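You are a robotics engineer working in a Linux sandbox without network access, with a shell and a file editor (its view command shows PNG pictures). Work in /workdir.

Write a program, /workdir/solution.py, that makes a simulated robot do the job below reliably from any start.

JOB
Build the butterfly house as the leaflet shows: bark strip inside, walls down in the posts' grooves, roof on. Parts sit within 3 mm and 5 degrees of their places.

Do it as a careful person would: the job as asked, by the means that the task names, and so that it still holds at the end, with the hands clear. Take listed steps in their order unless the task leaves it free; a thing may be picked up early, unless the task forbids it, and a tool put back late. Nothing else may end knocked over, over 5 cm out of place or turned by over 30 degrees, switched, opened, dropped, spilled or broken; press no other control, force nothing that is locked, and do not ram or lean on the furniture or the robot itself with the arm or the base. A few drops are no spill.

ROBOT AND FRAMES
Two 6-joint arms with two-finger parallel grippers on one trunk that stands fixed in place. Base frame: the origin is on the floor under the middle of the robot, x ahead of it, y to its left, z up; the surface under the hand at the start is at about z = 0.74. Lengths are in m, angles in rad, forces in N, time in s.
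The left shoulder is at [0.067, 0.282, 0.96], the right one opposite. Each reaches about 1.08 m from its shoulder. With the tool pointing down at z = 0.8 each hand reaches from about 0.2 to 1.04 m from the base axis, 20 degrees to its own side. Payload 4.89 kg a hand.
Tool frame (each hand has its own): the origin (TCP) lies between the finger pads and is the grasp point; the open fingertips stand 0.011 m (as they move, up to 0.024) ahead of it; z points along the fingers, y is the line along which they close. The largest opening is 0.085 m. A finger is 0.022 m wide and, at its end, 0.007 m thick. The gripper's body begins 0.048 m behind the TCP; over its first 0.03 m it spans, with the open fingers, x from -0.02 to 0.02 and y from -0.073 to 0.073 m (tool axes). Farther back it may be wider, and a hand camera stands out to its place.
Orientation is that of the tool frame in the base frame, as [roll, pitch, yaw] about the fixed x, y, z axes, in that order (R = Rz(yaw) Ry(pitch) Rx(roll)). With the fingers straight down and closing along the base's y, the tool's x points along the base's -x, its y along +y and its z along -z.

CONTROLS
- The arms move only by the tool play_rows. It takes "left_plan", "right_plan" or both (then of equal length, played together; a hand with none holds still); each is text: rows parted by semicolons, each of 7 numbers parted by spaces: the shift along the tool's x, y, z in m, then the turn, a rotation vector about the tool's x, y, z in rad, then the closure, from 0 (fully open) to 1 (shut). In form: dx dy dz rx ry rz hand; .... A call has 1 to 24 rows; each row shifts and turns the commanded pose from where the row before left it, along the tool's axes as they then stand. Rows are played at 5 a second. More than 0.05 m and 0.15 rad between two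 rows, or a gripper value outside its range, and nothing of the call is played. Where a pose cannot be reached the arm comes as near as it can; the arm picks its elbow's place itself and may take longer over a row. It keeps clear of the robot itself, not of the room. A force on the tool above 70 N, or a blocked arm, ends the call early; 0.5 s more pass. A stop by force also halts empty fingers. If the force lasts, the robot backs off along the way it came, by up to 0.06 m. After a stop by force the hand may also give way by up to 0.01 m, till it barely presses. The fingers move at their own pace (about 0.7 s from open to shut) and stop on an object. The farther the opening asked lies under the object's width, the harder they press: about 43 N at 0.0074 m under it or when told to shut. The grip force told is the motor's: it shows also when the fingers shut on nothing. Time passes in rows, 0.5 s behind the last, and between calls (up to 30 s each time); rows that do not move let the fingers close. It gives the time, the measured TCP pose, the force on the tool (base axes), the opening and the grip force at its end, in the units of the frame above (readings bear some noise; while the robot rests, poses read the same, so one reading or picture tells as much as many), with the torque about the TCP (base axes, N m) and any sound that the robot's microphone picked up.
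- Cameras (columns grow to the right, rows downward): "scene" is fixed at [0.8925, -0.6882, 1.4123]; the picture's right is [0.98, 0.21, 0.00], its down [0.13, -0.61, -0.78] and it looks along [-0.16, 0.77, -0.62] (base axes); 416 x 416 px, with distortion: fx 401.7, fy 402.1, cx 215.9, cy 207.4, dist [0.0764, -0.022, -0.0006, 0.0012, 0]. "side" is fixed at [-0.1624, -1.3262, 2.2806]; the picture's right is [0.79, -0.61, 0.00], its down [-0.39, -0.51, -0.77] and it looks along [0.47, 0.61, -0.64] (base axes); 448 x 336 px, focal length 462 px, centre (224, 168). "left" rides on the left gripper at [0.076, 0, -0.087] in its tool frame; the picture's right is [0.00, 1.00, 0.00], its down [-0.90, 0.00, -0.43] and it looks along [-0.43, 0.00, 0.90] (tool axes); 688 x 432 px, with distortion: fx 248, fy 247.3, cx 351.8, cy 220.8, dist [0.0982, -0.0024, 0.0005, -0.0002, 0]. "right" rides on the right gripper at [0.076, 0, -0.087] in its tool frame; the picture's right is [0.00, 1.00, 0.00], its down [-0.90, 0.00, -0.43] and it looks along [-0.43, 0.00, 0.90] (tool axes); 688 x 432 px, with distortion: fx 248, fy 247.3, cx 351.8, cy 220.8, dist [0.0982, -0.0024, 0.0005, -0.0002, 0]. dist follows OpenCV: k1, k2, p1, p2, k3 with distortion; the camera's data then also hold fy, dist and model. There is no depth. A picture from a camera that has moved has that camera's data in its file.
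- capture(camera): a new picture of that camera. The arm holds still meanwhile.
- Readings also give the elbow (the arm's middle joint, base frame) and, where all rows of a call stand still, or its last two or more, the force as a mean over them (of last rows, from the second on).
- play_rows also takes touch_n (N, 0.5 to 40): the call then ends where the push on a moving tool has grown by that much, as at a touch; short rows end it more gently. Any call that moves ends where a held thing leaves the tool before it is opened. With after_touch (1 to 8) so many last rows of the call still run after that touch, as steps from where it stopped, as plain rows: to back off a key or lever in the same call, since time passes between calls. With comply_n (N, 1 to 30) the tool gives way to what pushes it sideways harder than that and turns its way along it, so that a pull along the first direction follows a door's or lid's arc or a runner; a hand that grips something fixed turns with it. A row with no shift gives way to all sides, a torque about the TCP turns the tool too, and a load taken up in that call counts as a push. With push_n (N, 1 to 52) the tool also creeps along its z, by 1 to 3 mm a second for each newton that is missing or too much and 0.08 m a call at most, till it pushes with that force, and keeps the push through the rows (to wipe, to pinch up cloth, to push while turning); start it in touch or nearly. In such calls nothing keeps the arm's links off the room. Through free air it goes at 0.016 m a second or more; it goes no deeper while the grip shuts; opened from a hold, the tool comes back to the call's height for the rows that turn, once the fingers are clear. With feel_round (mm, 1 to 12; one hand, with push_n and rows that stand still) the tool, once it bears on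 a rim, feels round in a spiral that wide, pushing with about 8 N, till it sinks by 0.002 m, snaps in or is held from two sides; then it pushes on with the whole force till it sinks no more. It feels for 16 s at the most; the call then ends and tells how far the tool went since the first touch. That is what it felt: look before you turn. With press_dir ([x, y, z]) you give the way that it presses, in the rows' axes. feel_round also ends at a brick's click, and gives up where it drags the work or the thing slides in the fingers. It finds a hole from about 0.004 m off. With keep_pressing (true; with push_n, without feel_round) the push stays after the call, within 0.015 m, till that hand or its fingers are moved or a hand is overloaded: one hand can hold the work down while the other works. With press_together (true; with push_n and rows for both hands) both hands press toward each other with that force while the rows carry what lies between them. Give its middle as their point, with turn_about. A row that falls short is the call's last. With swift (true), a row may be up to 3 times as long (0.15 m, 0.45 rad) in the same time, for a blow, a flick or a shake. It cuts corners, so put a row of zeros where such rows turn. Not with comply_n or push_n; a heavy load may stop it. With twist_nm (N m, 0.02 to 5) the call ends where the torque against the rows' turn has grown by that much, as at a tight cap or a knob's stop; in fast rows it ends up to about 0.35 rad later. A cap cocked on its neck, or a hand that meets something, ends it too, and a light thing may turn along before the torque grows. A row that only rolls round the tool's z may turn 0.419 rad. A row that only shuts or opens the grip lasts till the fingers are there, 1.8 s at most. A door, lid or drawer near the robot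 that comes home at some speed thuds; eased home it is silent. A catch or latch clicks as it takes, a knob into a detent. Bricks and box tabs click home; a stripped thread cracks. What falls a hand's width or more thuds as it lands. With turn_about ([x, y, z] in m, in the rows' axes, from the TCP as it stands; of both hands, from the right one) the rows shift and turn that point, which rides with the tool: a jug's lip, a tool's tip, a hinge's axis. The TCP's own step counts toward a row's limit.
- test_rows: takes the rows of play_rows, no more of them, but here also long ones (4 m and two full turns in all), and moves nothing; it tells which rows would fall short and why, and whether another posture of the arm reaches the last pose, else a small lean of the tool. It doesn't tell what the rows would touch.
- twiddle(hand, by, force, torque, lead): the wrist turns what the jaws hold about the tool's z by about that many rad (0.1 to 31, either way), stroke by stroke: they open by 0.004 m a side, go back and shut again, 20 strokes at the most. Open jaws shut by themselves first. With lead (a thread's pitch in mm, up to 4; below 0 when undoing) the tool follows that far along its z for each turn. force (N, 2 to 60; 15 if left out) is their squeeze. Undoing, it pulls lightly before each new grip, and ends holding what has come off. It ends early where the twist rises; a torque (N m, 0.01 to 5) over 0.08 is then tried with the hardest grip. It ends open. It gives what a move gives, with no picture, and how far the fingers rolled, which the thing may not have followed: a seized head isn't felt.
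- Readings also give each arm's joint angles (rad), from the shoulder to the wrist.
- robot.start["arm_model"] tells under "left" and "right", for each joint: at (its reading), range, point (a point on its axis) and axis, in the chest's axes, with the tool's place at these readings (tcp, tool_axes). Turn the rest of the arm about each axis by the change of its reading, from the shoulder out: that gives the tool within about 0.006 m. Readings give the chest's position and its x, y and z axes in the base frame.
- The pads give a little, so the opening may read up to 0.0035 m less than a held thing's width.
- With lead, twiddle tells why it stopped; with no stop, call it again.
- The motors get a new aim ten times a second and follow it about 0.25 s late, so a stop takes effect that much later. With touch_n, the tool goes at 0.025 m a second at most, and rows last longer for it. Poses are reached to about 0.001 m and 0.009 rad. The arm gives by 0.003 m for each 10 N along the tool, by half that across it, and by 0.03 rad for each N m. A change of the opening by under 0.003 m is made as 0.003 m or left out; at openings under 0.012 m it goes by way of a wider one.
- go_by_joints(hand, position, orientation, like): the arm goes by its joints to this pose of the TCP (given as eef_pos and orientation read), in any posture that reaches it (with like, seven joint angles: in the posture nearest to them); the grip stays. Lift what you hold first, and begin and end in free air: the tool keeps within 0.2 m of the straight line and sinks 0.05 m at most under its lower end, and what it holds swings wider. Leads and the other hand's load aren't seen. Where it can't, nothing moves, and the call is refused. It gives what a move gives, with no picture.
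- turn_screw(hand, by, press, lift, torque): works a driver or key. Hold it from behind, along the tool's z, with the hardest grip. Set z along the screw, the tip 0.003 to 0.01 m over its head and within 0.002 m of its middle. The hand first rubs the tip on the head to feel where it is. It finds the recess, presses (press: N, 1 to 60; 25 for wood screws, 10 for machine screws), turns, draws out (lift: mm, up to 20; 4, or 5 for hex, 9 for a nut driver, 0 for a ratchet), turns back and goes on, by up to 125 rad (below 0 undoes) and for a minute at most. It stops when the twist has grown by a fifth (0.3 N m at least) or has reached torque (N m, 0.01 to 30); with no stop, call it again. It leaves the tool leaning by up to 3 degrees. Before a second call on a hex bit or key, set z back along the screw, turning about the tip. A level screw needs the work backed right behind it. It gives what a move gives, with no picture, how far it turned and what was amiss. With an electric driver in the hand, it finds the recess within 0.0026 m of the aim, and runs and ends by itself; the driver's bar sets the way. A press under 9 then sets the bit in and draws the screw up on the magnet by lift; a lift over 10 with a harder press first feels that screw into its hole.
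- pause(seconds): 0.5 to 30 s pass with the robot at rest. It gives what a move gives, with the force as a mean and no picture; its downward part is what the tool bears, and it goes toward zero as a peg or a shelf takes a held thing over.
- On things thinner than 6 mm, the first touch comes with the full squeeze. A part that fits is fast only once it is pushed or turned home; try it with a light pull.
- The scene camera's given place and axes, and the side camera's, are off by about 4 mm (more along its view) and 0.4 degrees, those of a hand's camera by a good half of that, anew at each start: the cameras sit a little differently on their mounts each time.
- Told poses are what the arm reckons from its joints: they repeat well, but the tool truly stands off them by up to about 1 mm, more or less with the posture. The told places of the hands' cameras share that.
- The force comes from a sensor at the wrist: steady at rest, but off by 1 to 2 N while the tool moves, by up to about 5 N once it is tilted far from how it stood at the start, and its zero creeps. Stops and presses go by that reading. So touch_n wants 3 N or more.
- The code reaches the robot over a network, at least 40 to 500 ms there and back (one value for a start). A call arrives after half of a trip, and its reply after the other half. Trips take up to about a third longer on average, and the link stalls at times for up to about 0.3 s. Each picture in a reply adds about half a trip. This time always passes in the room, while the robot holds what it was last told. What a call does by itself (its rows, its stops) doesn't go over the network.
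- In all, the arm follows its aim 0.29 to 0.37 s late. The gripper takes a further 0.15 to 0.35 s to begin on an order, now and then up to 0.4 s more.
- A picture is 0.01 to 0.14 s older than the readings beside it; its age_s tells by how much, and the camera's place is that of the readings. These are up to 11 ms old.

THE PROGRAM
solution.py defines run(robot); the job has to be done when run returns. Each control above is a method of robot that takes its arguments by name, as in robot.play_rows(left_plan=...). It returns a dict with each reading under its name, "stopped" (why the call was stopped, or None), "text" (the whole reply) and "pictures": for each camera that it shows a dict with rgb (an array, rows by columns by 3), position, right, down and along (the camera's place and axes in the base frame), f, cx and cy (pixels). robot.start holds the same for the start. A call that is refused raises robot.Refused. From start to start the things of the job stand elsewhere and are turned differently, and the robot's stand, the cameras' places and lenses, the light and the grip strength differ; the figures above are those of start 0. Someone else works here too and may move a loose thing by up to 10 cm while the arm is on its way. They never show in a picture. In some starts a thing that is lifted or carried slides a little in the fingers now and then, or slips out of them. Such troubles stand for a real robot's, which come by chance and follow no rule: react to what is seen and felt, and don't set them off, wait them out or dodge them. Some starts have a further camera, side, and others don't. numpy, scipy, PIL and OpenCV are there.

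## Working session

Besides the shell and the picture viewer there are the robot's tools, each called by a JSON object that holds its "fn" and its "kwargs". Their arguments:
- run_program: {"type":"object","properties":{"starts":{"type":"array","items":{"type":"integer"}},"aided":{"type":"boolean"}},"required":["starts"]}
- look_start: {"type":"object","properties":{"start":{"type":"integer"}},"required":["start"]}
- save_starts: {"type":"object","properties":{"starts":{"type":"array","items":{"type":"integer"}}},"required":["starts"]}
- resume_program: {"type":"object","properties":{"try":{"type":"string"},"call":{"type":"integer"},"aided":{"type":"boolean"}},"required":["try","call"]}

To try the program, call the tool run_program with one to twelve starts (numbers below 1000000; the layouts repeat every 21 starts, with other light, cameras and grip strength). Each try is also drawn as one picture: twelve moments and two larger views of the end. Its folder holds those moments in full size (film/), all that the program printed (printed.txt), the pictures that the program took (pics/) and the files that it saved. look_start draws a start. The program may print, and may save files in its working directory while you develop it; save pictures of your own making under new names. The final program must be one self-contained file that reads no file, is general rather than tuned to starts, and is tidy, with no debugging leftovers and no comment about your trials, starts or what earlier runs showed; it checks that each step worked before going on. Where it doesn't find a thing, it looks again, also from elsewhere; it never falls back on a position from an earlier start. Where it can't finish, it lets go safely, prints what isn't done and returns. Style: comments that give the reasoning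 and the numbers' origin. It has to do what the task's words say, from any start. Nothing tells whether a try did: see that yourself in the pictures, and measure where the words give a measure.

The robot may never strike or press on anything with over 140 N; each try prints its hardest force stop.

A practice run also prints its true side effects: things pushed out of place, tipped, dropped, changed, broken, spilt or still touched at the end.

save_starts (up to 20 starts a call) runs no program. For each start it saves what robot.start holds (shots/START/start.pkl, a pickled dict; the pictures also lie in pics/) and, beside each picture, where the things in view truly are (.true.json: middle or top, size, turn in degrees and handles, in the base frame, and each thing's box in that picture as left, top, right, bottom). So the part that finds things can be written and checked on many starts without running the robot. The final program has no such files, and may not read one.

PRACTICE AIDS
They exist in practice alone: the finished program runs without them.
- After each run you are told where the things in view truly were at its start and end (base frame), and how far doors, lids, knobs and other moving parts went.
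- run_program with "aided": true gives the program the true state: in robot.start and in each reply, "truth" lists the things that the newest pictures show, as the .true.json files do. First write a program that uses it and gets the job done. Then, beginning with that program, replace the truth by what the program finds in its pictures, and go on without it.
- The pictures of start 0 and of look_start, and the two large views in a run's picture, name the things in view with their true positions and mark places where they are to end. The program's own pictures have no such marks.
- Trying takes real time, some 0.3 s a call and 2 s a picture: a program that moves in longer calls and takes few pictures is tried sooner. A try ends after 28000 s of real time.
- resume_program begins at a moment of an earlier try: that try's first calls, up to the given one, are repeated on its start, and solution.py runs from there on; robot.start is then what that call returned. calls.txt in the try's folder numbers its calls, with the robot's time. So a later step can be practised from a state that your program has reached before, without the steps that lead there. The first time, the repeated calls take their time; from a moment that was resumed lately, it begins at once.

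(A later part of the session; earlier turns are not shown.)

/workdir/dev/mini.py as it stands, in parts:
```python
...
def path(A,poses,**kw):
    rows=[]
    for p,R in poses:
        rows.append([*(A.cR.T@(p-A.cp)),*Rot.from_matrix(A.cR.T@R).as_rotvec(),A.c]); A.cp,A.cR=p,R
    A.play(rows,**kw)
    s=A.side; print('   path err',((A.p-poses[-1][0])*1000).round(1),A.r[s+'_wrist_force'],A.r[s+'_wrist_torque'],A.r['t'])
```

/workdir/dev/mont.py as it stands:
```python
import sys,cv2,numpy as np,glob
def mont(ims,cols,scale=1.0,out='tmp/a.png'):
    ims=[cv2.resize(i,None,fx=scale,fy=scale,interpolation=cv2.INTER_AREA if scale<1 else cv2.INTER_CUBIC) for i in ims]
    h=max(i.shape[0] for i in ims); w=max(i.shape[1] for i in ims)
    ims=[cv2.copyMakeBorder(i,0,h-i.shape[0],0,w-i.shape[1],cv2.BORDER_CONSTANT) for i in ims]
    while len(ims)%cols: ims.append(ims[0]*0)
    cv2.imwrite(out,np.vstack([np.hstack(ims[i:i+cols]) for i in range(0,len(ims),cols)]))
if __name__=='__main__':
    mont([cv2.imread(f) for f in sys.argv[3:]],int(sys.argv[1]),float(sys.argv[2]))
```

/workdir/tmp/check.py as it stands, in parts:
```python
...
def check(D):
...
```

View /workdir/tmp/a.png

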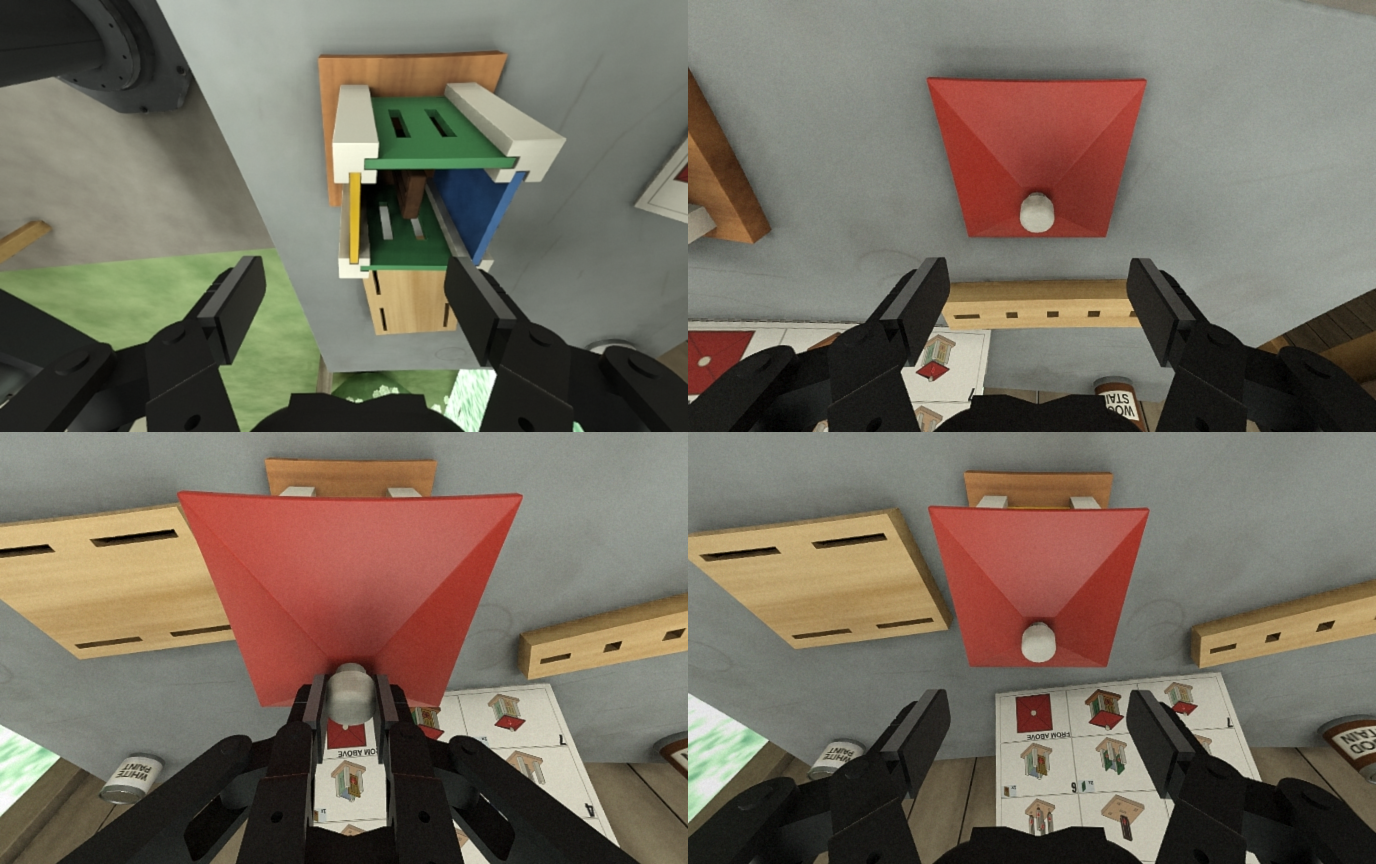

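{"fn": "run_program", "kwargs": {"starts": [110,111,112,113,114,115,116,117,118,119,120]}}

```text
start 110: the program ran to its end; ended at 599 s after 255 calls; force stops 0; side effects: none; picture: runs/038_start110/film.png
truly, at the start (base frame, m): cedar floor board middle [0.802, 0.038, 0.75], turned -162.0 degrees; grooved post middle [0.899, 0.489, 0.822], turned 98.0 degrees; grooved post middle [0.907, 0.435, 0.822], turned -172.0 degrees; grooved post middle [0.914, 0.38, 0.822], turned 98.0 degrees; grooved post middle [0.922, 0.326, 0.822], turned 8.0 degrees; bark strip middle [1.026, 0.338, 0.792], turned 122.0 degrees; yellow wall panel middle [0.781, -0.175, 0.807], turned -93.0 degrees; green wall panel middle [0.775, -0.295, 0.807], turned -93.0 degrees; green wall panel middle [0.891, -0.181, 0.807], turned -93.0 degrees; blue wall panel middle [0.885, -0.301, 0.807], turned -93.0 degrees; red roof middle [0.752, 0.297, 0.778], turned 69.0 degrees; post holder middle [0.915, 0.375, 0.755], turned -82.0 degrees
truly, at the end (base frame, m): cedar floor board middle [0.802, 0.04, 0.75], turned -162.0 degrees; grooved post middle [0.831, 0.097, 0.812], turned -162.0 degrees; grooved post middle [0.745, 0.069, 0.812], turned -72.0 degrees; grooved post middle [0.859, 0.012, 0.812], turned 109.0 degrees; grooved post middle [0.773, -0.017, 0.812], turned 18.0 degrees; bark strip middle [0.802, 0.04, 0.797], turned -162.0 degrees; yellow wall panel middle [0.816, -0.002, 0.819], turned -162.0 degrees; green wall panel middle [0.759, 0.027, 0.819], turned 108.0 degrees; green wall panel middle [0.845, 0.055, 0.819], turned -71.0 degrees; blue wall panel middle [0.787, 0.083, 0.819], turned -161.0 degrees; red roof middle [0.803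, 0.041, 0.906], turned -71.0 degrees
The butterfly house is built.

start 111: the program ran to its end; ended at 578 s after 230 calls; force stops 0; side effects: none; picture: runs/038_start111/film.png
truly, at the start (base frame, m): cedar floor board middle [0.869, -0.091, 0.75], turned 87.0 degrees; grooved post middle [0.89, 0.298, 0.822], turned 95.0 degrees; grooved post middle [0.895, 0.243, 0.822], turned -175.0 degrees; grooved post middle [0.9, 0.188, 0.822], turned 95.0 degrees; grooved post middle [0.905, 0.133, 0.822], turned 5.0 degrees; bark strip middle [0.986, 0.07, 0.792], turned 33.0 degrees; yellow wall panel middle [0.815, -0.25, 0.807], turned -93.0 degrees; green wall panel middle [0.809, -0.37, 0.807], turned -93.0 degrees; green wall panel middle [0.925, -0.255, 0.807], turned -93.0 degrees; blue wall panel middle [0.919, -0.375, 0.807], turned -93.0 degrees; red roof middle [0.739, 0.133, 0.778], turned 29.0 degrees; wall holder middle [0.867, -0.312, 0.755], turned -93.0 degrees; post holder middle [0.9, 0.183, 0.755], turned -85.0 degrees
truly, at the end (base frame, m): cedar floor board middle [0.873, -0.095, 0.75], turned 87.0 degrees; grooved post middle [0.826, -0.138, 0.812], turned -3.0 degrees; grooved post middle [0.83, -0.048, 0.812], turned -93.0 degrees; grooved post middle [0.92, -0.052, 0.812], turned 177.0 degrees; grooved post middle [0.916, -0.142, 0.812], turned 87.0 degrees; bark strip middle [0.873, -0.095, 0.797], turned 87.0 degrees; yellow wall panel middle [0.918, -0.098, 0.819], turned -93.0 degrees; green wall panel middle [0.87, -0.14, 0.819], turned 177.0 degrees; green wall panel middle [0.875, -0.05, 0.819], turned 177.0 degrees; blue wall panel middle [0.828, -0.093, 0.819], turned -93.0 degrees; red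 roof middle [0.872, -0.095, 0.906], turned -93.0 degrees
The butterfly house is built.

start 112: the program ran to its end; ended at 593 s after 233 calls; force stops 0; side effects: none; picture: runs/038_start112/film.png
truly, at the start (base frame, m): cedar floor board middle [0.731, -0.095, 0.75], turned -155.0 degrees; grooved post middle [0.925, 0.221, 0.822], turned 85.0 degrees; grooved post middle [0.921, 0.166, 0.822], turned 175.0 degrees; grooved post middle [0.916, 0.111, 0.822], turned 85.0 degrees; grooved post middle [0.912, 0.057, 0.822], turned -5.0 degrees; bark strip middle [0.874, -0.209, 0.792], turned 141.0 degrees; yellow wall panel middle [0.8, -0.37, 0.807], turned -67.0 degrees; green wall panel middle [0.848, -0.48, 0.807], turned -67.0 degrees; green wall panel middle [0.901, -0.327, 0.807], turned -67.0 degrees; blue wall panel middle [0.949, -0.437, 0.807], turned -67.0 degrees; red roof middle [0.74, 0.168, 0.778], turned -116.0 degrees; wall holder middle [0.874, -0.404, 0.755], turned -67.0 degrees
truly, at the end (base frame, m): cedar floor board middle [0.729, -0.102, 0.75], turned -154.0 degrees; grooved post middle [0.789, -0.123, 0.812], turned 116.0 degrees; grooved post middle [0.75, -0.042, 0.812], turned -154.0 degrees; grooved post middle [0.708, -0.162, 0.812], turned 26.0 degrees; grooved post middle [0.669, -0.081, 0.812], turned -63.0 degrees; bark strip middle [0.729, -0.102, 0.797], turned -154.0 degrees; yellow wall panel middle [0.749, -0.143, 0.819], turned 26.0 degrees; green wall panel middle [0.77, -0.083, 0.819], turned -64.0 degrees; green wall panel middle [0.689, -0.122, 0.819], turned -64.0 degrees; blue wall panel middle [0.709, -0.062, 0.819], turned 26.0 degrees; red roof middle [0.729, -0.102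, 0.906], turned 116.0 degrees
The butterfly house is built.

start 113: the program ran to its end; ended at 856 s after 306 calls; force stops 0; side effects: none; picture: runs/038_start113/film.png
truly, at the start (base frame, m): cedar floor board middle [0.769, -0.031, 0.75], turned 77.0 degrees; grooved post middle [0.915, 0.354, 0.822], turned 106.0 degrees; grooved post middle [0.93, 0.301, 0.822], turned -164.0 degrees; grooved post middle [0.945, 0.248, 0.822], turned 106.0 degrees; grooved post middle [0.96, 0.195, 0.822], turned 16.0 degrees; bark strip middle [0.839, 0.141, 0.792], turned -143.0 degrees; yellow wall panel middle [0.692, -0.246, 0.807], turned -85.0 degrees; green wall panel middle [0.703, -0.365, 0.807], turned -85.0 degrees; green wall panel middle [0.802, -0.236, 0.807], turned -85.0 degrees; blue wall panel middle [0.812, -0.355, 0.807], turned -85.0 degrees; red roof middle [0.738, 0.299, 0.778], turned -107.0 degrees; wall holder middle [0.752, -0.3, 0.755], turned -85.0 degrees
truly, at the end (base frame, m): cedar floor board middle [0.769, -0.028, 0.75], turned 76.0 degrees; grooved post middle [0.714, -0.062, 0.812], turned -14.0 degrees; grooved post middle [0.735, 0.026, 0.812], turned -104.0 degrees; grooved post middle [0.823, 0.005, 0.812], turned 166.0 degrees; grooved post middle [0.801, -0.083, 0.812], turned 77.0 degrees; bark strip middle [0.769, -0.028, 0.797], turned -104.0 degrees; yellow wall panel middle [0.812, -0.039, 0.819], turned 76.0 degrees; green wall panel middle [0.779, 0.015, 0.819], turned -13.0 degrees; green wall panel middle [0.758, -0.073, 0.819], turned 166.0 degrees; blue wall panel middle [0.724, -0.018, 0.819], turned 77.0 degrees; red roof middle [0.769, -0.029, 0.906], turned -104.0 degrees
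Setback: the roof is not where it was.
The butterfly house is built.

start 114: the program ran to its end; ended at 835 s after 321 calls; force stops 0; side effects: none; picture: runs/038_start114/film.png
truly, at the start (base frame, m): cedar floor board middle [0.81, -0.057, 0.75], turned 84.0 degrees; grooved post middle [0.931, 0.347, 0.822], turned 86.0 degrees; grooved post middle [0.928, 0.292, 0.822], turned 176.0 degrees; grooved post middle [0.924, 0.237, 0.822], turned 86.0 degrees; grooved post middle [0.921, 0.183, 0.822], turned -4.0 degrees; bark strip middle [0.665, 0.007, 0.792], turned 35.0 degrees; yellow wall panel middle [0.888, -0.262, 0.807], turned -106.0 degrees; green wall panel middle [0.854, -0.377, 0.807], turned -106.0 degrees; green wall panel middle [0.993, -0.293, 0.807], turned -106.0 degrees; blue wall panel middle [0.959, -0.409, 0.807], turned -106.0 degrees; red roof middle [0.763, 0.151, 0.778], turned -93.0 degrees; wall holder middle [0.924, -0.335, 0.755], turned -106.0 degrees
truly, at the end (base frame, m): cedar floor board middle [0.806, -0.048, 0.75], turned 84.0 degrees; grooved post middle [0.756, -0.088, 0.812], turned -5.0 degrees; grooved post middle [0.765, 0.002, 0.813], turned -96.0 degrees; grooved post middle [0.855, -0.008, 0.813], turned 175.0 degrees; grooved post middle [0.846, -0.097, 0.812], turned 84.0 degrees; bark strip middle [0.806, -0.048, 0.797], turned 84.0 degrees; yellow wall panel middle [0.761, -0.043, 0.82], turned 84.0 degrees; green wall panel middle [0.801, -0.093, 0.819], turned -5.0 degrees; green wall panel middle [0.81, -0.003, 0.82], turned 173.0 degrees; blue wall panel middle [0.85, -0.053, 0.819], turned -96.0 degrees; red roof middle [0.807, -0.048, 0.907], turned 174.0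 degrees
Setback: the yellow wall does not go in.
The butterfly house is built.

start 115: the program ran to its end; ended at 741 s after 299 calls; force stops 0; side effects: none; picture: runs/038_start115/film.png
truly, at the start (base frame, m): cedar floor board middle [0.889, -0.119, 0.75], turned -176.0 degrees; grooved post middle [0.912, 0.266, 0.822], turned 85.0 degrees; grooved post middle [0.908, 0.211, 0.822], turned 175.0 degrees; grooved post middle [0.903, 0.156, 0.822], turned 85.0 degrees; grooved post middle [0.898, 0.101, 0.822], turned -5.0 degrees; bark strip middle [0.733, -0.03, 0.792], turned -164.0 degrees; yellow wall panel middle [0.756, -0.304, 0.807], turned -76.0 degrees; green wall panel middle [0.786, -0.42, 0.807], turned -76.0 degrees; green wall panel middle [0.863, -0.277, 0.807], turned -76.0 degrees; blue wall panel middle [0.893, -0.393, 0.807], turned -76.0 degrees; red roof middle [0.737, 0.196, 0.778], turned -175.0 degrees; wall holder middle [0.825, -0.349, 0.755], turned -76.0 degrees
truly, at the end (base frame, m): cedar floor board middle [0.88, -0.119, 0.75], turned -177.0 degrees; grooved post middle [0.922, -0.072, 0.812], turned -177.0 degrees; grooved post middle [0.832, -0.077, 0.812], turned -86.0 degrees; grooved post middle [0.837, -0.167, 0.812], turned 4.0 degrees; grooved post middle [0.927, -0.162, 0.812], turned 93.0 degrees; bark strip middle [0.88, -0.119, 0.797], turned -177.0 degrees; yellow wall panel middle [0.882, -0.165, 0.819], turned -177.0 degrees; green wall panel middle [0.835, -0.122, 0.819], turned 92.0 degrees; green wall panel middle [0.924, -0.118, 0.819], turned -87.0 degrees; blue wall panel middle [0.877, -0.075, 0.819], turned 3.0 degrees; red roof middle [0.879, -0.12, 0.906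], turned 93.0 degrees
The butterfly house is built.

start 116: the program ran to its end; ended at 675 s after 254 calls; force stops 0; side effects: none; picture: runs/038_start116/film.png
truly, at the start (base frame, m): cedar floor board middle [0.904, -0.127, 0.75], turned 78.0 degrees; grooved post middle [0.914, 0.252, 0.822], turned 86.0 degrees; grooved post middle [0.91, 0.198, 0.822], turned 176.0 degrees; grooved post middle [0.906, 0.143, 0.822], turned 86.0 degrees; grooved post middle [0.903, 0.088, 0.822], turned -4.0 degrees; bark strip middle [0.998, 0.0, 0.792], turned -46.0 degrees; yellow wall panel middle [0.748, -0.331, 0.807], turned -82.0 degrees; green wall panel middle [0.765, -0.45, 0.807], turned -82.0 degrees; green wall panel middle [0.857, -0.316, 0.807], turned -82.0 degrees; blue wall panel middle [0.874, -0.435, 0.807], turned -82.0 degrees; red roof middle [0.724, 0.127, 0.778], turned -163.0 degrees; wall holder middle [0.811, -0.383, 0.755], turned -82.0 degrees
truly, at the end (base frame, m): cedar floor board middle [0.892, -0.131, 0.75], turned 78.0 degrees; grooved post middle [0.946, -0.096, 0.812], turned 168.0 degrees; grooved post middle [0.857, -0.077, 0.812], turned -102.0 degrees; grooved post middle [0.927, -0.184, 0.812], turned 78.0 degrees; grooved post middle [0.839, -0.165, 0.812], turned -12.0 degrees; bark strip middle [0.892, -0.131, 0.797], turned -102.0 degrees; yellow wall panel middle [0.848, -0.121, 0.819], turned 78.0 degrees; green wall panel middle [0.883, -0.174, 0.819], turned 168.0 degrees; green wall panel middle [0.901, -0.086, 0.819], turned 168.0 degrees; blue wall panel middle [0.936, -0.14, 0.819], turned 79.0 degrees; red roof middle [0.892, -0.13, 0.906], turned -101.0 degrees
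The butterfly house is built.

start 117: the program ran to its end; ended at 724 s after 288 calls; force stops 0; side effects: none; picture: runs/038_start117/film.png
truly, at the start (base frame, m): cedar floor board middle [0.858, -0.047, 0.75], turned -56.0 degrees; grooved post middle [0.919, 0.366, 0.822], turned 92.0 degrees; grooved post middle [0.922, 0.312, 0.822], turned -178.0 degrees; grooved post middle [0.924, 0.257, 0.822], turned 92.0 degrees; grooved post middle [0.926, 0.202, 0.822], turned 2.0 degrees; bark strip middle [1.016, 0.196, 0.792], turned 10.0 degrees; yellow wall panel middle [0.741, -0.247, 0.807], turned -98.0 degrees; green wall panel middle [0.723, -0.366, 0.807], turned -98.0 degrees; green wall panel middle [0.85, -0.263, 0.807], turned -98.0 degrees; blue wall panel middle [0.832, -0.382, 0.807], turned -98.0 degrees; red roof middle [0.744, 0.231, 0.778], turned -40.0 degrees; wall holder middle [0.786, -0.315, 0.755], turned -98.0 degrees
truly, at the end (base frame, m): cedar floor board middle [0.846, -0.044, 0.75], turned -57.0 degrees; grooved post middle [0.908, -0.057, 0.812], turned 124.0 degrees; grooved post middle [0.784, -0.031, 0.812], turned -57.0 degrees; grooved post middle [0.859, 0.019, 0.812], turned -147.0 degrees; grooved post middle [0.833, -0.106, 0.812], turned 33.0 degrees; bark strip middle [0.846, -0.044, 0.797], turned -57.0 degrees; yellow wall panel middle [0.883, -0.018, 0.819], turned -57.0 degrees; green wall panel middle [0.821, -0.006, 0.819], turned -146.0 degrees; green wall panel middle [0.87, -0.082, 0.819], turned -147.0 degrees; blue wall panel middle [0.808, -0.068, 0.819], turned 122.0 degrees; red roof middle [0.847, -0.044, 0.906], turned -57.0 degrees
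Setback: the bark strip slipped out of the left hand.
The butterfly house is built.

start 118: the program ran to its end; ended at 550 s after 237 calls; force stops 0; side effects: none; picture: runs/038_start118/film.png
truly, at the start (base frame, m): cedar floor board middle [0.754, 0.062, 0.75], turned 129.0 degrees; grooved post middle [0.918, 0.355, 0.822], turned 108.0 degrees; grooved post middle [0.935, 0.303, 0.822], turned -162.0 degrees; grooved post middle [0.952, 0.251, 0.822], turned 108.0 degrees; grooved post middle [0.969, 0.198, 0.822], turned 18.0 degrees; bark strip middle [0.856, 0.521, 0.792], turned -23.0 degrees; yellow wall panel middle [0.858, -0.181, 0.807], turned -118.0 degrees; green wall panel middle [0.802, -0.287, 0.807], turned -118.0 degrees; green wall panel middle [0.955, -0.233, 0.807], turned -118.0 degrees; blue wall panel middle [0.899, -0.338, 0.807], turned -118.0 degrees; red roof middle [0.714, 0.305, 0.778], turned -86.0 degrees; wall holder middle [0.878, -0.26, 0.755], turned -118.0 degrees
truly, at the end (base frame, m): cedar floor board middle [0.75, 0.063, 0.75], turned 129.0 degrees; grooved post middle [0.743, -0.001, 0.812], turned 39.0 degrees; grooved post middle [0.687, 0.069, 0.812], turned -51.0 degrees; grooved post middle [0.757, 0.126, 0.812], turned -141.0 degrees; grooved post middle [0.813, 0.056, 0.812], turned 129.0 degrees; bark strip middle [0.75, 0.063, 0.797], turned -51.0 degrees; yellow wall panel middle [0.785, 0.091, 0.819], turned -51.0 degrees; green wall panel middle [0.778, 0.027, 0.819], turned 39.0 degrees; green wall panel middle [0.721, 0.097, 0.819], turned -140.0 degrees; blue wall panel middle [0.715, 0.034, 0.819], turned 129.0 degrees; red roof middle [0.75, 0.063, 0.906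], turned -141.0 degrees
The butterfly house is built.

start 119: the program ran to its end; ended at 533 s after 232 calls; force stops 0; side effects: none; picture: runs/038_start119/film.png
truly, at the start (base frame, m): cedar floor board middle [0.871, 0.016, 0.75], turned -13.0 degrees; grooved post middle [0.93, 0.402, 0.822], turned 99.0 degrees; grooved post middle [0.938, 0.348, 0.822], turned -171.0 degrees; grooved post middle [0.947, 0.294, 0.822], turned 99.0 degrees; grooved post middle [0.955, 0.239, 0.822], turned 9.0 degrees; bark strip middle [0.676, 0.08, 0.792], turned 84.0 degrees; yellow wall panel middle [0.81, -0.174, 0.807], turned -100.0 degrees; green wall panel middle [0.789, -0.292, 0.807], turned -100.0 degrees; green wall panel middle [0.918, -0.193, 0.807], turned -100.0 degrees; blue wall panel middle [0.898, -0.311, 0.807], turned -100.0 degrees; red roof middle [0.778, 0.348, 0.778], turned -93.0 degrees; wall holder middle [0.854, -0.243, 0.755], turned -100.0 degrees; post holder middle [0.947, 0.289, 0.755], turned -81.0 degrees
truly, at the end (base frame, m): cedar floor board middle [0.864, 0.022, 0.75], turned -13.0 degrees; grooved post middle [0.918, 0.056, 0.812], turned 167.0 degrees; grooved post middle [0.83, 0.076, 0.812], turned -103.0 degrees; grooved post middle [0.81, -0.012, 0.812], turned -13.0 degrees; grooved post middle [0.898, -0.033, 0.812], turned 77.0 degrees; bark strip middle [0.864, 0.021, 0.797], turned -13.0 degrees; yellow wall panel middle [0.874, 0.066, 0.819], turned 167.0 degrees; green wall panel middle [0.908, 0.011, 0.819], turned -103.0 degrees; green wall panel middle [0.82, 0.031, 0.819], turned -103.0 degrees; blue wall panel middle [0.853, -0.023, 0.819], turned 167.0 degrees; red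 roof middle [0.864, 0.022, 0.906], turned -13.0 degrees
The butterfly house is built.

start 120: the program ran to its end; ended at 618 s after 246 calls; force stops 0; side effects: none; picture: runs/038_start120/film.png
truly, at the start (base frame, m): cedar floor board middle [0.759, -0.074, 0.75], turned 3.0 degrees; grooved post middle [0.879, 0.338, 0.822], turned 91.0 degrees; grooved post middle [0.881, 0.283, 0.822], turned -179.0 degrees; grooved post middle [0.882, 0.228, 0.822], turned 91.0 degrees; grooved post middle [0.884, 0.173, 0.822], turned 1.0 degrees; bark strip middle [0.876, 0.013, 0.792], turned -178.0 degrees; yellow wall panel middle [0.812, -0.296, 0.807], turned -57.0 degrees; green wall panel middle [0.878, -0.396, 0.807], turned -57.0 degrees; green wall panel middle [0.904, -0.235, 0.807], turned -57.0 degrees; blue wall panel middle [0.97, -0.336, 0.807], turned -57.0 degrees; red roof middle [0.72, 0.183, 0.778], turned 121.0 degrees; wall holder middle [0.891, -0.316, 0.755], turned -57.0 degrees
truly, at the end (base frame, m): cedar floor board middle [0.752, -0.072, 0.75], turned 3.0 degrees; grooved post middle [0.795, -0.025, 0.812], turned -177.0 degrees; grooved post middle [0.704, -0.029, 0.812], turned -87.0 degrees; grooved post middle [0.799, -0.115, 0.812], turned 93.0 degrees; grooved post middle [0.708, -0.119, 0.812], turned 3.0 degrees; bark strip middle [0.752, -0.072, 0.797], turned -178.0 degrees; yellow wall panel middle [0.753, -0.117, 0.819], turned -178.0 degrees; green wall panel middle [0.797, -0.069, 0.819], turned 93.0 degrees; green wall panel middle [0.706, -0.075, 0.819], turned 92.0 degrees; blue wall panel middle [0.749, -0.027, 0.819], turned 3.0 degrees; red roof middle [0.752, -0.072, 0.906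], turned -88.0 degrees
The butterfly house is built.
```

```bash
cd /workdir; md5sum solution.py tmp/final_v1.py runs/037_start100/solution.py runs/038_start120/solution.py; cat > tmp/check2.py <<'E'
import sys; sys.path.insert(0,'tmp')
from check import check
check({
110:[(802,40,750,-162),(831,97,812,-162),(745,69,812,-72),(859,12,812,109),(773,-17,812,18),(802,40,797,-162),(816,-2,819,-162),(759,27,819,108),(845,55,819,-71),(787,83,819,-161),(803,41,906,-71)],
111:[(873,-95,750,87),(826,-138,812,-3),(830,-48,812,-93),(920,-52,812,177),(916,-142,812,87),(873,-95,797,87),(918,-98,819,-93),(870,-140,819,177),(875,-50,819,177),(828,-93,819,-93),(872,-95,906,-93)],
112:[(729,-102,750,-154),(789,-123,812,116),(750,-42,812,-154),(708,-162,812,26),(669,-81,812,-63),(729,-102,797,-154),(749,-143,819,26),(770,-83,819,-64),(689,-122,819,-64),(709,-62,819,26),(729,-102,906,116)],
113:[(769,-28,750,76),(714,-62,812,-14),(735,26,812,-104),(823,5,812,166),(801,-83,812,77),(769,-28,797,-104),(812,-39,819,76),(779,15,819,-13),(758,-73,819,166),(724,-18,819,77),(769,-29,906,-104)],
114:[(806,-48,750,84),(756,-88,812,-5),(765,2,813,-96),(855,-8,813,175),(846,-97,812,84),(806,-48,797,84),(761,-43,820,84),(801,-93,819,-5),(810,-3,820,173),(850,-53,819,-96),(807,-48,907,174)],
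115:[(880,-119,750,-177),(922,-72,812,-177),(832,-77,812,-86),(837,-167,812,4),(927,-162,812,93),(880,-119,797,-177),(882,-165,819,-177),(835,-122,819,92),(924,-118,819,-87),(877,-75,819,3),(879,-120,906,93)],
116:[(892,-131,750,78),(946,-96,812,168),(857,-77,812,-102),(927,-184,812,78),(839,-165,812,-12),(892,-131,797,-102),(848,-121,819,78),(883,-174,819,168),(901,-86,819,168),(936,-140,819,79),(892,-130,906,-101)],
117:[(846,-44,750,-57),(908,-57,812,124),(784,-31,812,-57),(859,19,812,-147),(833,-106,812,33),(846,-44,797,-57),(883,-18,819,-57),(821,-6,819,-146),(870,-82,819,-147),(808,-68,819,122),(847,-44,906,-57)],
118:[(750,63,750,129),(743,-1,812,39),(687,69,812,-51),(757,126,812,-141),(813,56,812,129),(750,63,797,-51),(785,91,819,-51),(778,27,819,39),(721,97,819,-140),(715,34,819,129),(750,63,906,-141)],
119:[(864,22,750,-13),(918,56,812,167),(830,76,812,-103),(810,-12,812,-13),(898,-33,812,77),(864,21,797,-13),(874,66,819,167),(908,11,819,-103),(820,31,819,-103),(853,-23,819,167),(864,22,906,-13)],
120:[(752,-72,750,3),(795,-25,812,-177),(704,-29,812,-87),(799,-115,812,93),(708,-119,812,3),(752,-72,797,-178),(753,-117,819,-178),(797,-69,819,93),(706,-75,819,92),(749,-27,819,3),(752,-72,906,-88)],
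})
E
python tmp/check2.py; grep -H Setback runs/03[78]_*/printed.txt; python - <<'E'
import cv2,sys
sys.path.insert(0,'dev')
from mont import mont
ims=[]
for s in range(110,121):
    im=cv2.imread('runs/038_start%d/film.png'%s)
    c=im[600:,120:520].copy(); cv2.putText(c,str(s),(5,25),0,0.9,(0,0,255),2); ims.append(c)
mont(ims,4,1,'tmp/a.png')
E
```

```text
de9b88010d7835105853c066c711e517  solution.py
de9b88010d7835105853c066c711e517  tmp/final_v1.py
de9b88010d7835105853c066c711e517  runs/037_start100/solution.py
de9b88010d7835105853c066c711e517  runs/038_start120/solution.py
110 10 parts; worst 1.5 mm, 1 deg
111 10 parts; worst 1.1 mm, 0 deg
112 10 parts; worst 1.0 mm, 1 deg
113 10 parts; worst 1.7 mm, 1 deg
114 10 parts; worst 1.2 mm, 1 deg
115 10 parts; worst 1.7 mm, 1 deg
116 10 parts; worst 1.2 mm, 1 deg
117 10 parts; worst 1.7 mm, 1 deg
118 10 parts; worst 1.3 mm, 1 deg
119 10 parts; worst 1.5 mm, 0 deg
120 10 parts; worst 1.5 mm, 1 deg
runs/037_start102/printed.txt:Setback: the post 1 slipped out of the left hand.
runs/037_start102/printed.txt:Setback: the post 1 slipped out of the left hand.
runs/037_start105/printed.txt:Setback: the post 3 slipped out of the left hand.
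runs/037_start108/printed.txt:Setback: the post 3 slipped out of the left hand.
runs/037_start108/printed.txt:Setback: the roof slipped out of the left hand.
runs/038_start113/printed.txt:Setback: the roof is not where it was.
runs/038_start114/printed.txt:Setback: the yellow wall does not go in.
runs/038_start117/printed.txt:Setback: the bark strip slipped out of the left hand.
```

View /workdir/tmp/a.png

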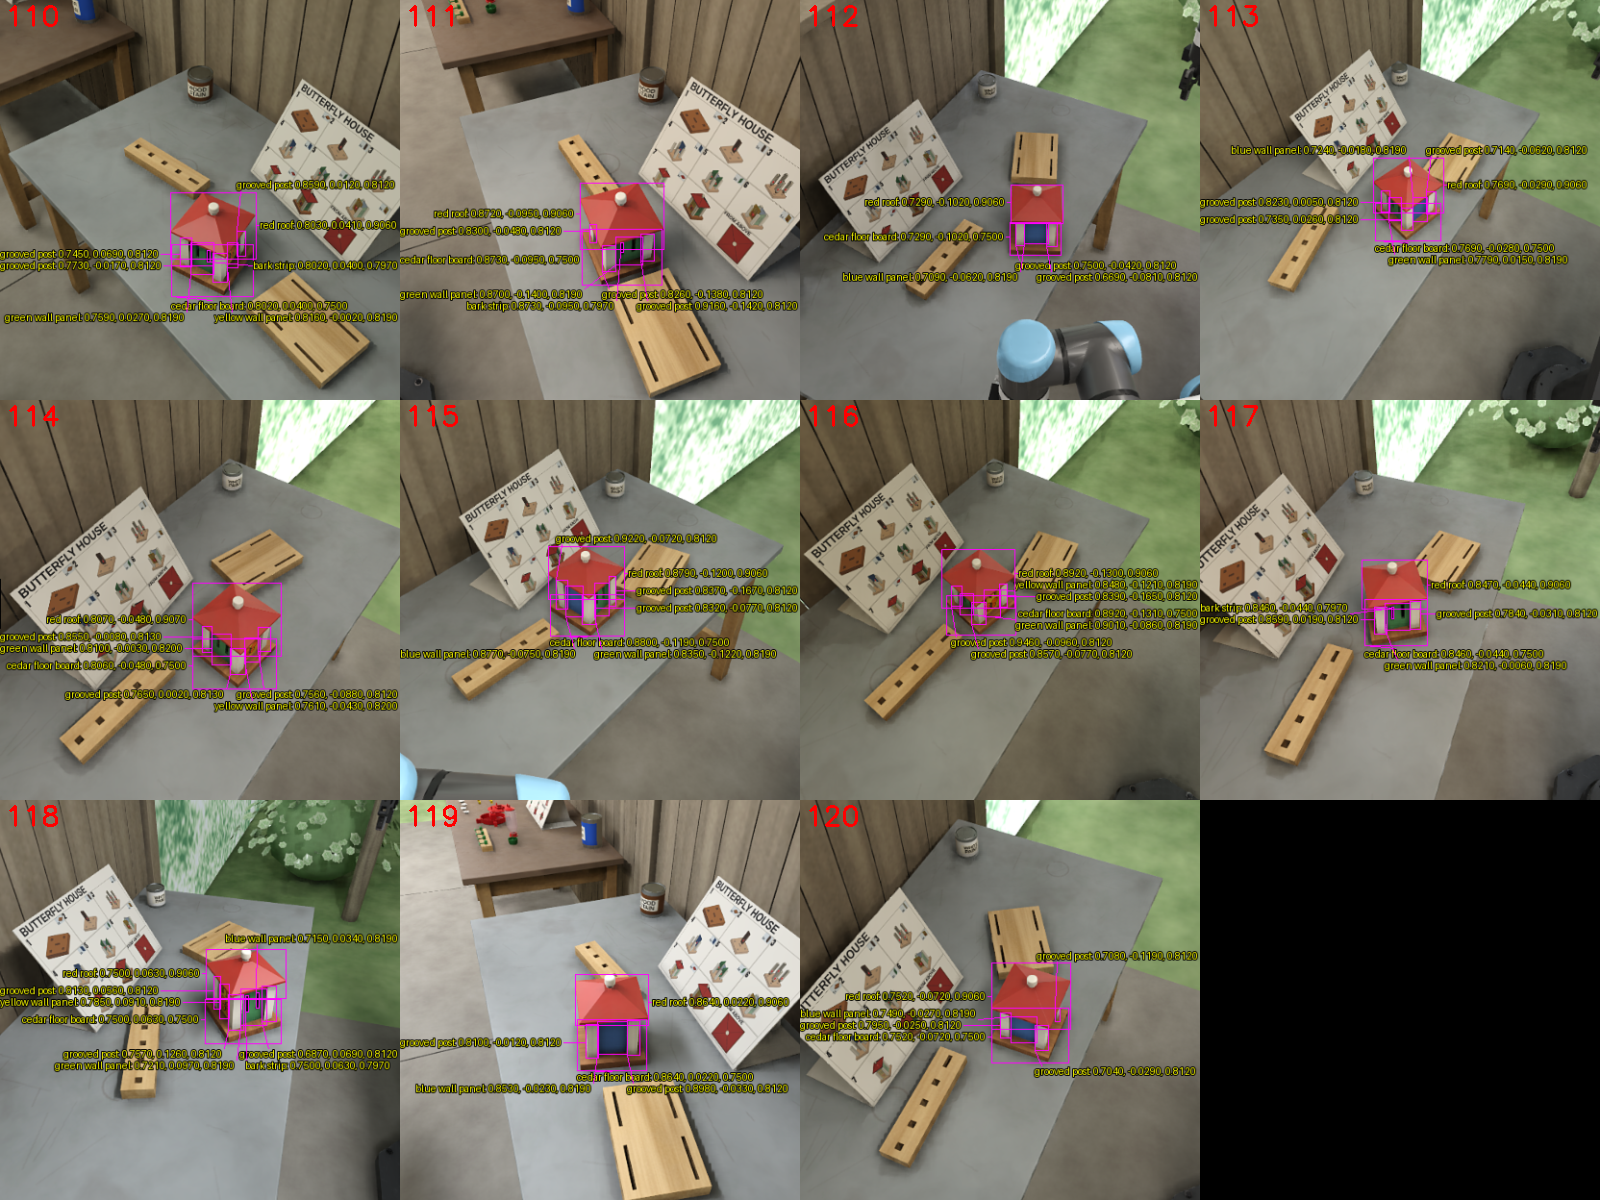

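View /workdir/runs/038_start113/film.png

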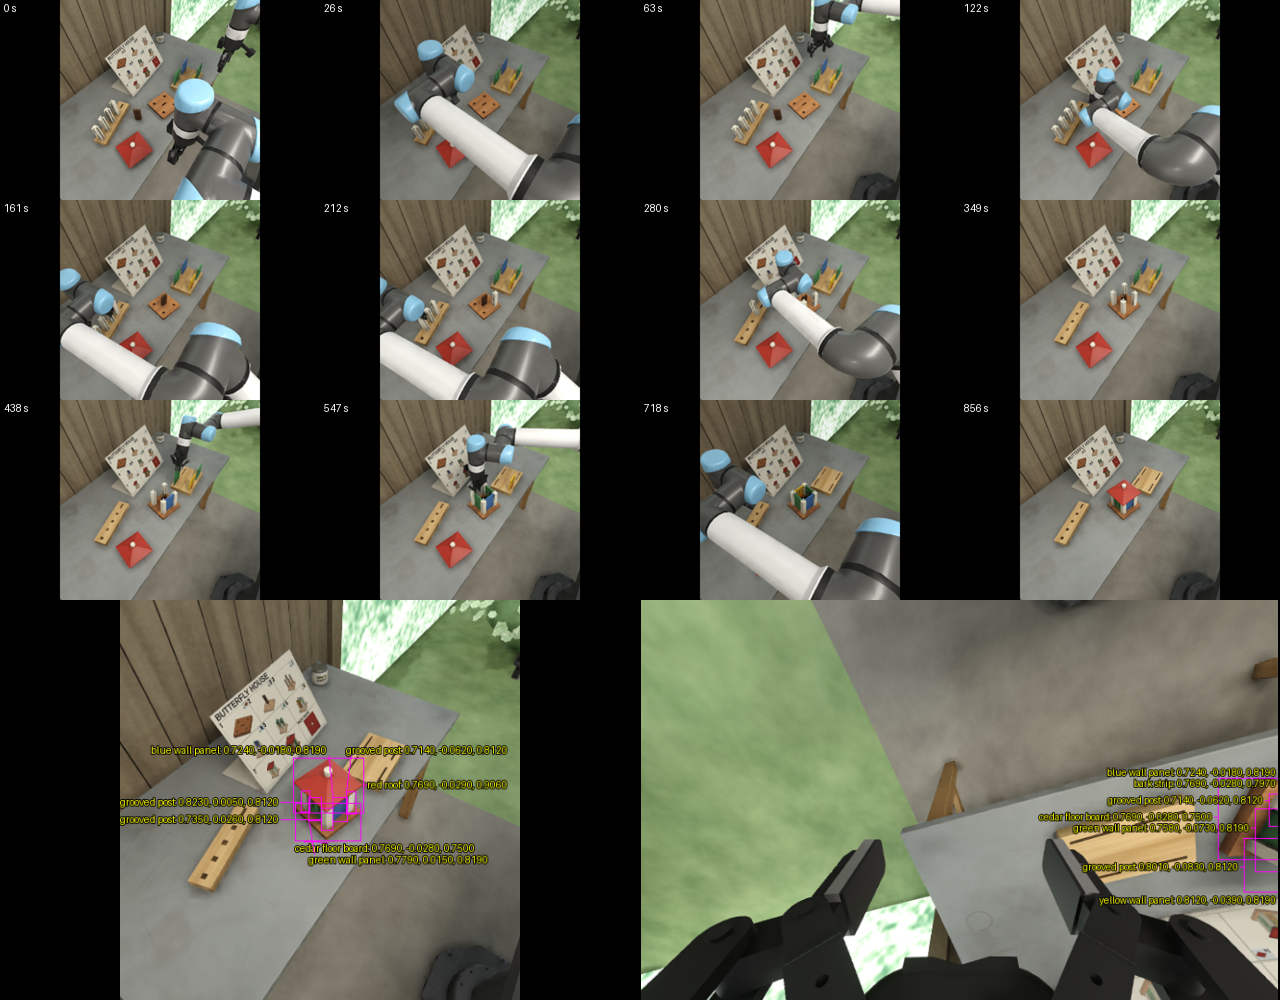

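```bash
cd /workdir && md5sum solution.py tmp/final_v1.py && python3 -c "import ast;t=ast.parse(open('solution.py').read());print('run defined:',any(getattr(n,'name','')=='run' for n in t.body))" && wc -l solution.py && grep -nE "open\(|pickle|truth|imwrite|imread|np\.load|np\.save" solution.py | head
```

```text
de9b88010d7835105853c066c711e517  solution.py
de9b88010d7835105853c066c711e517  tmp/final_v1.py
run defined: True
2004 solution.py
```

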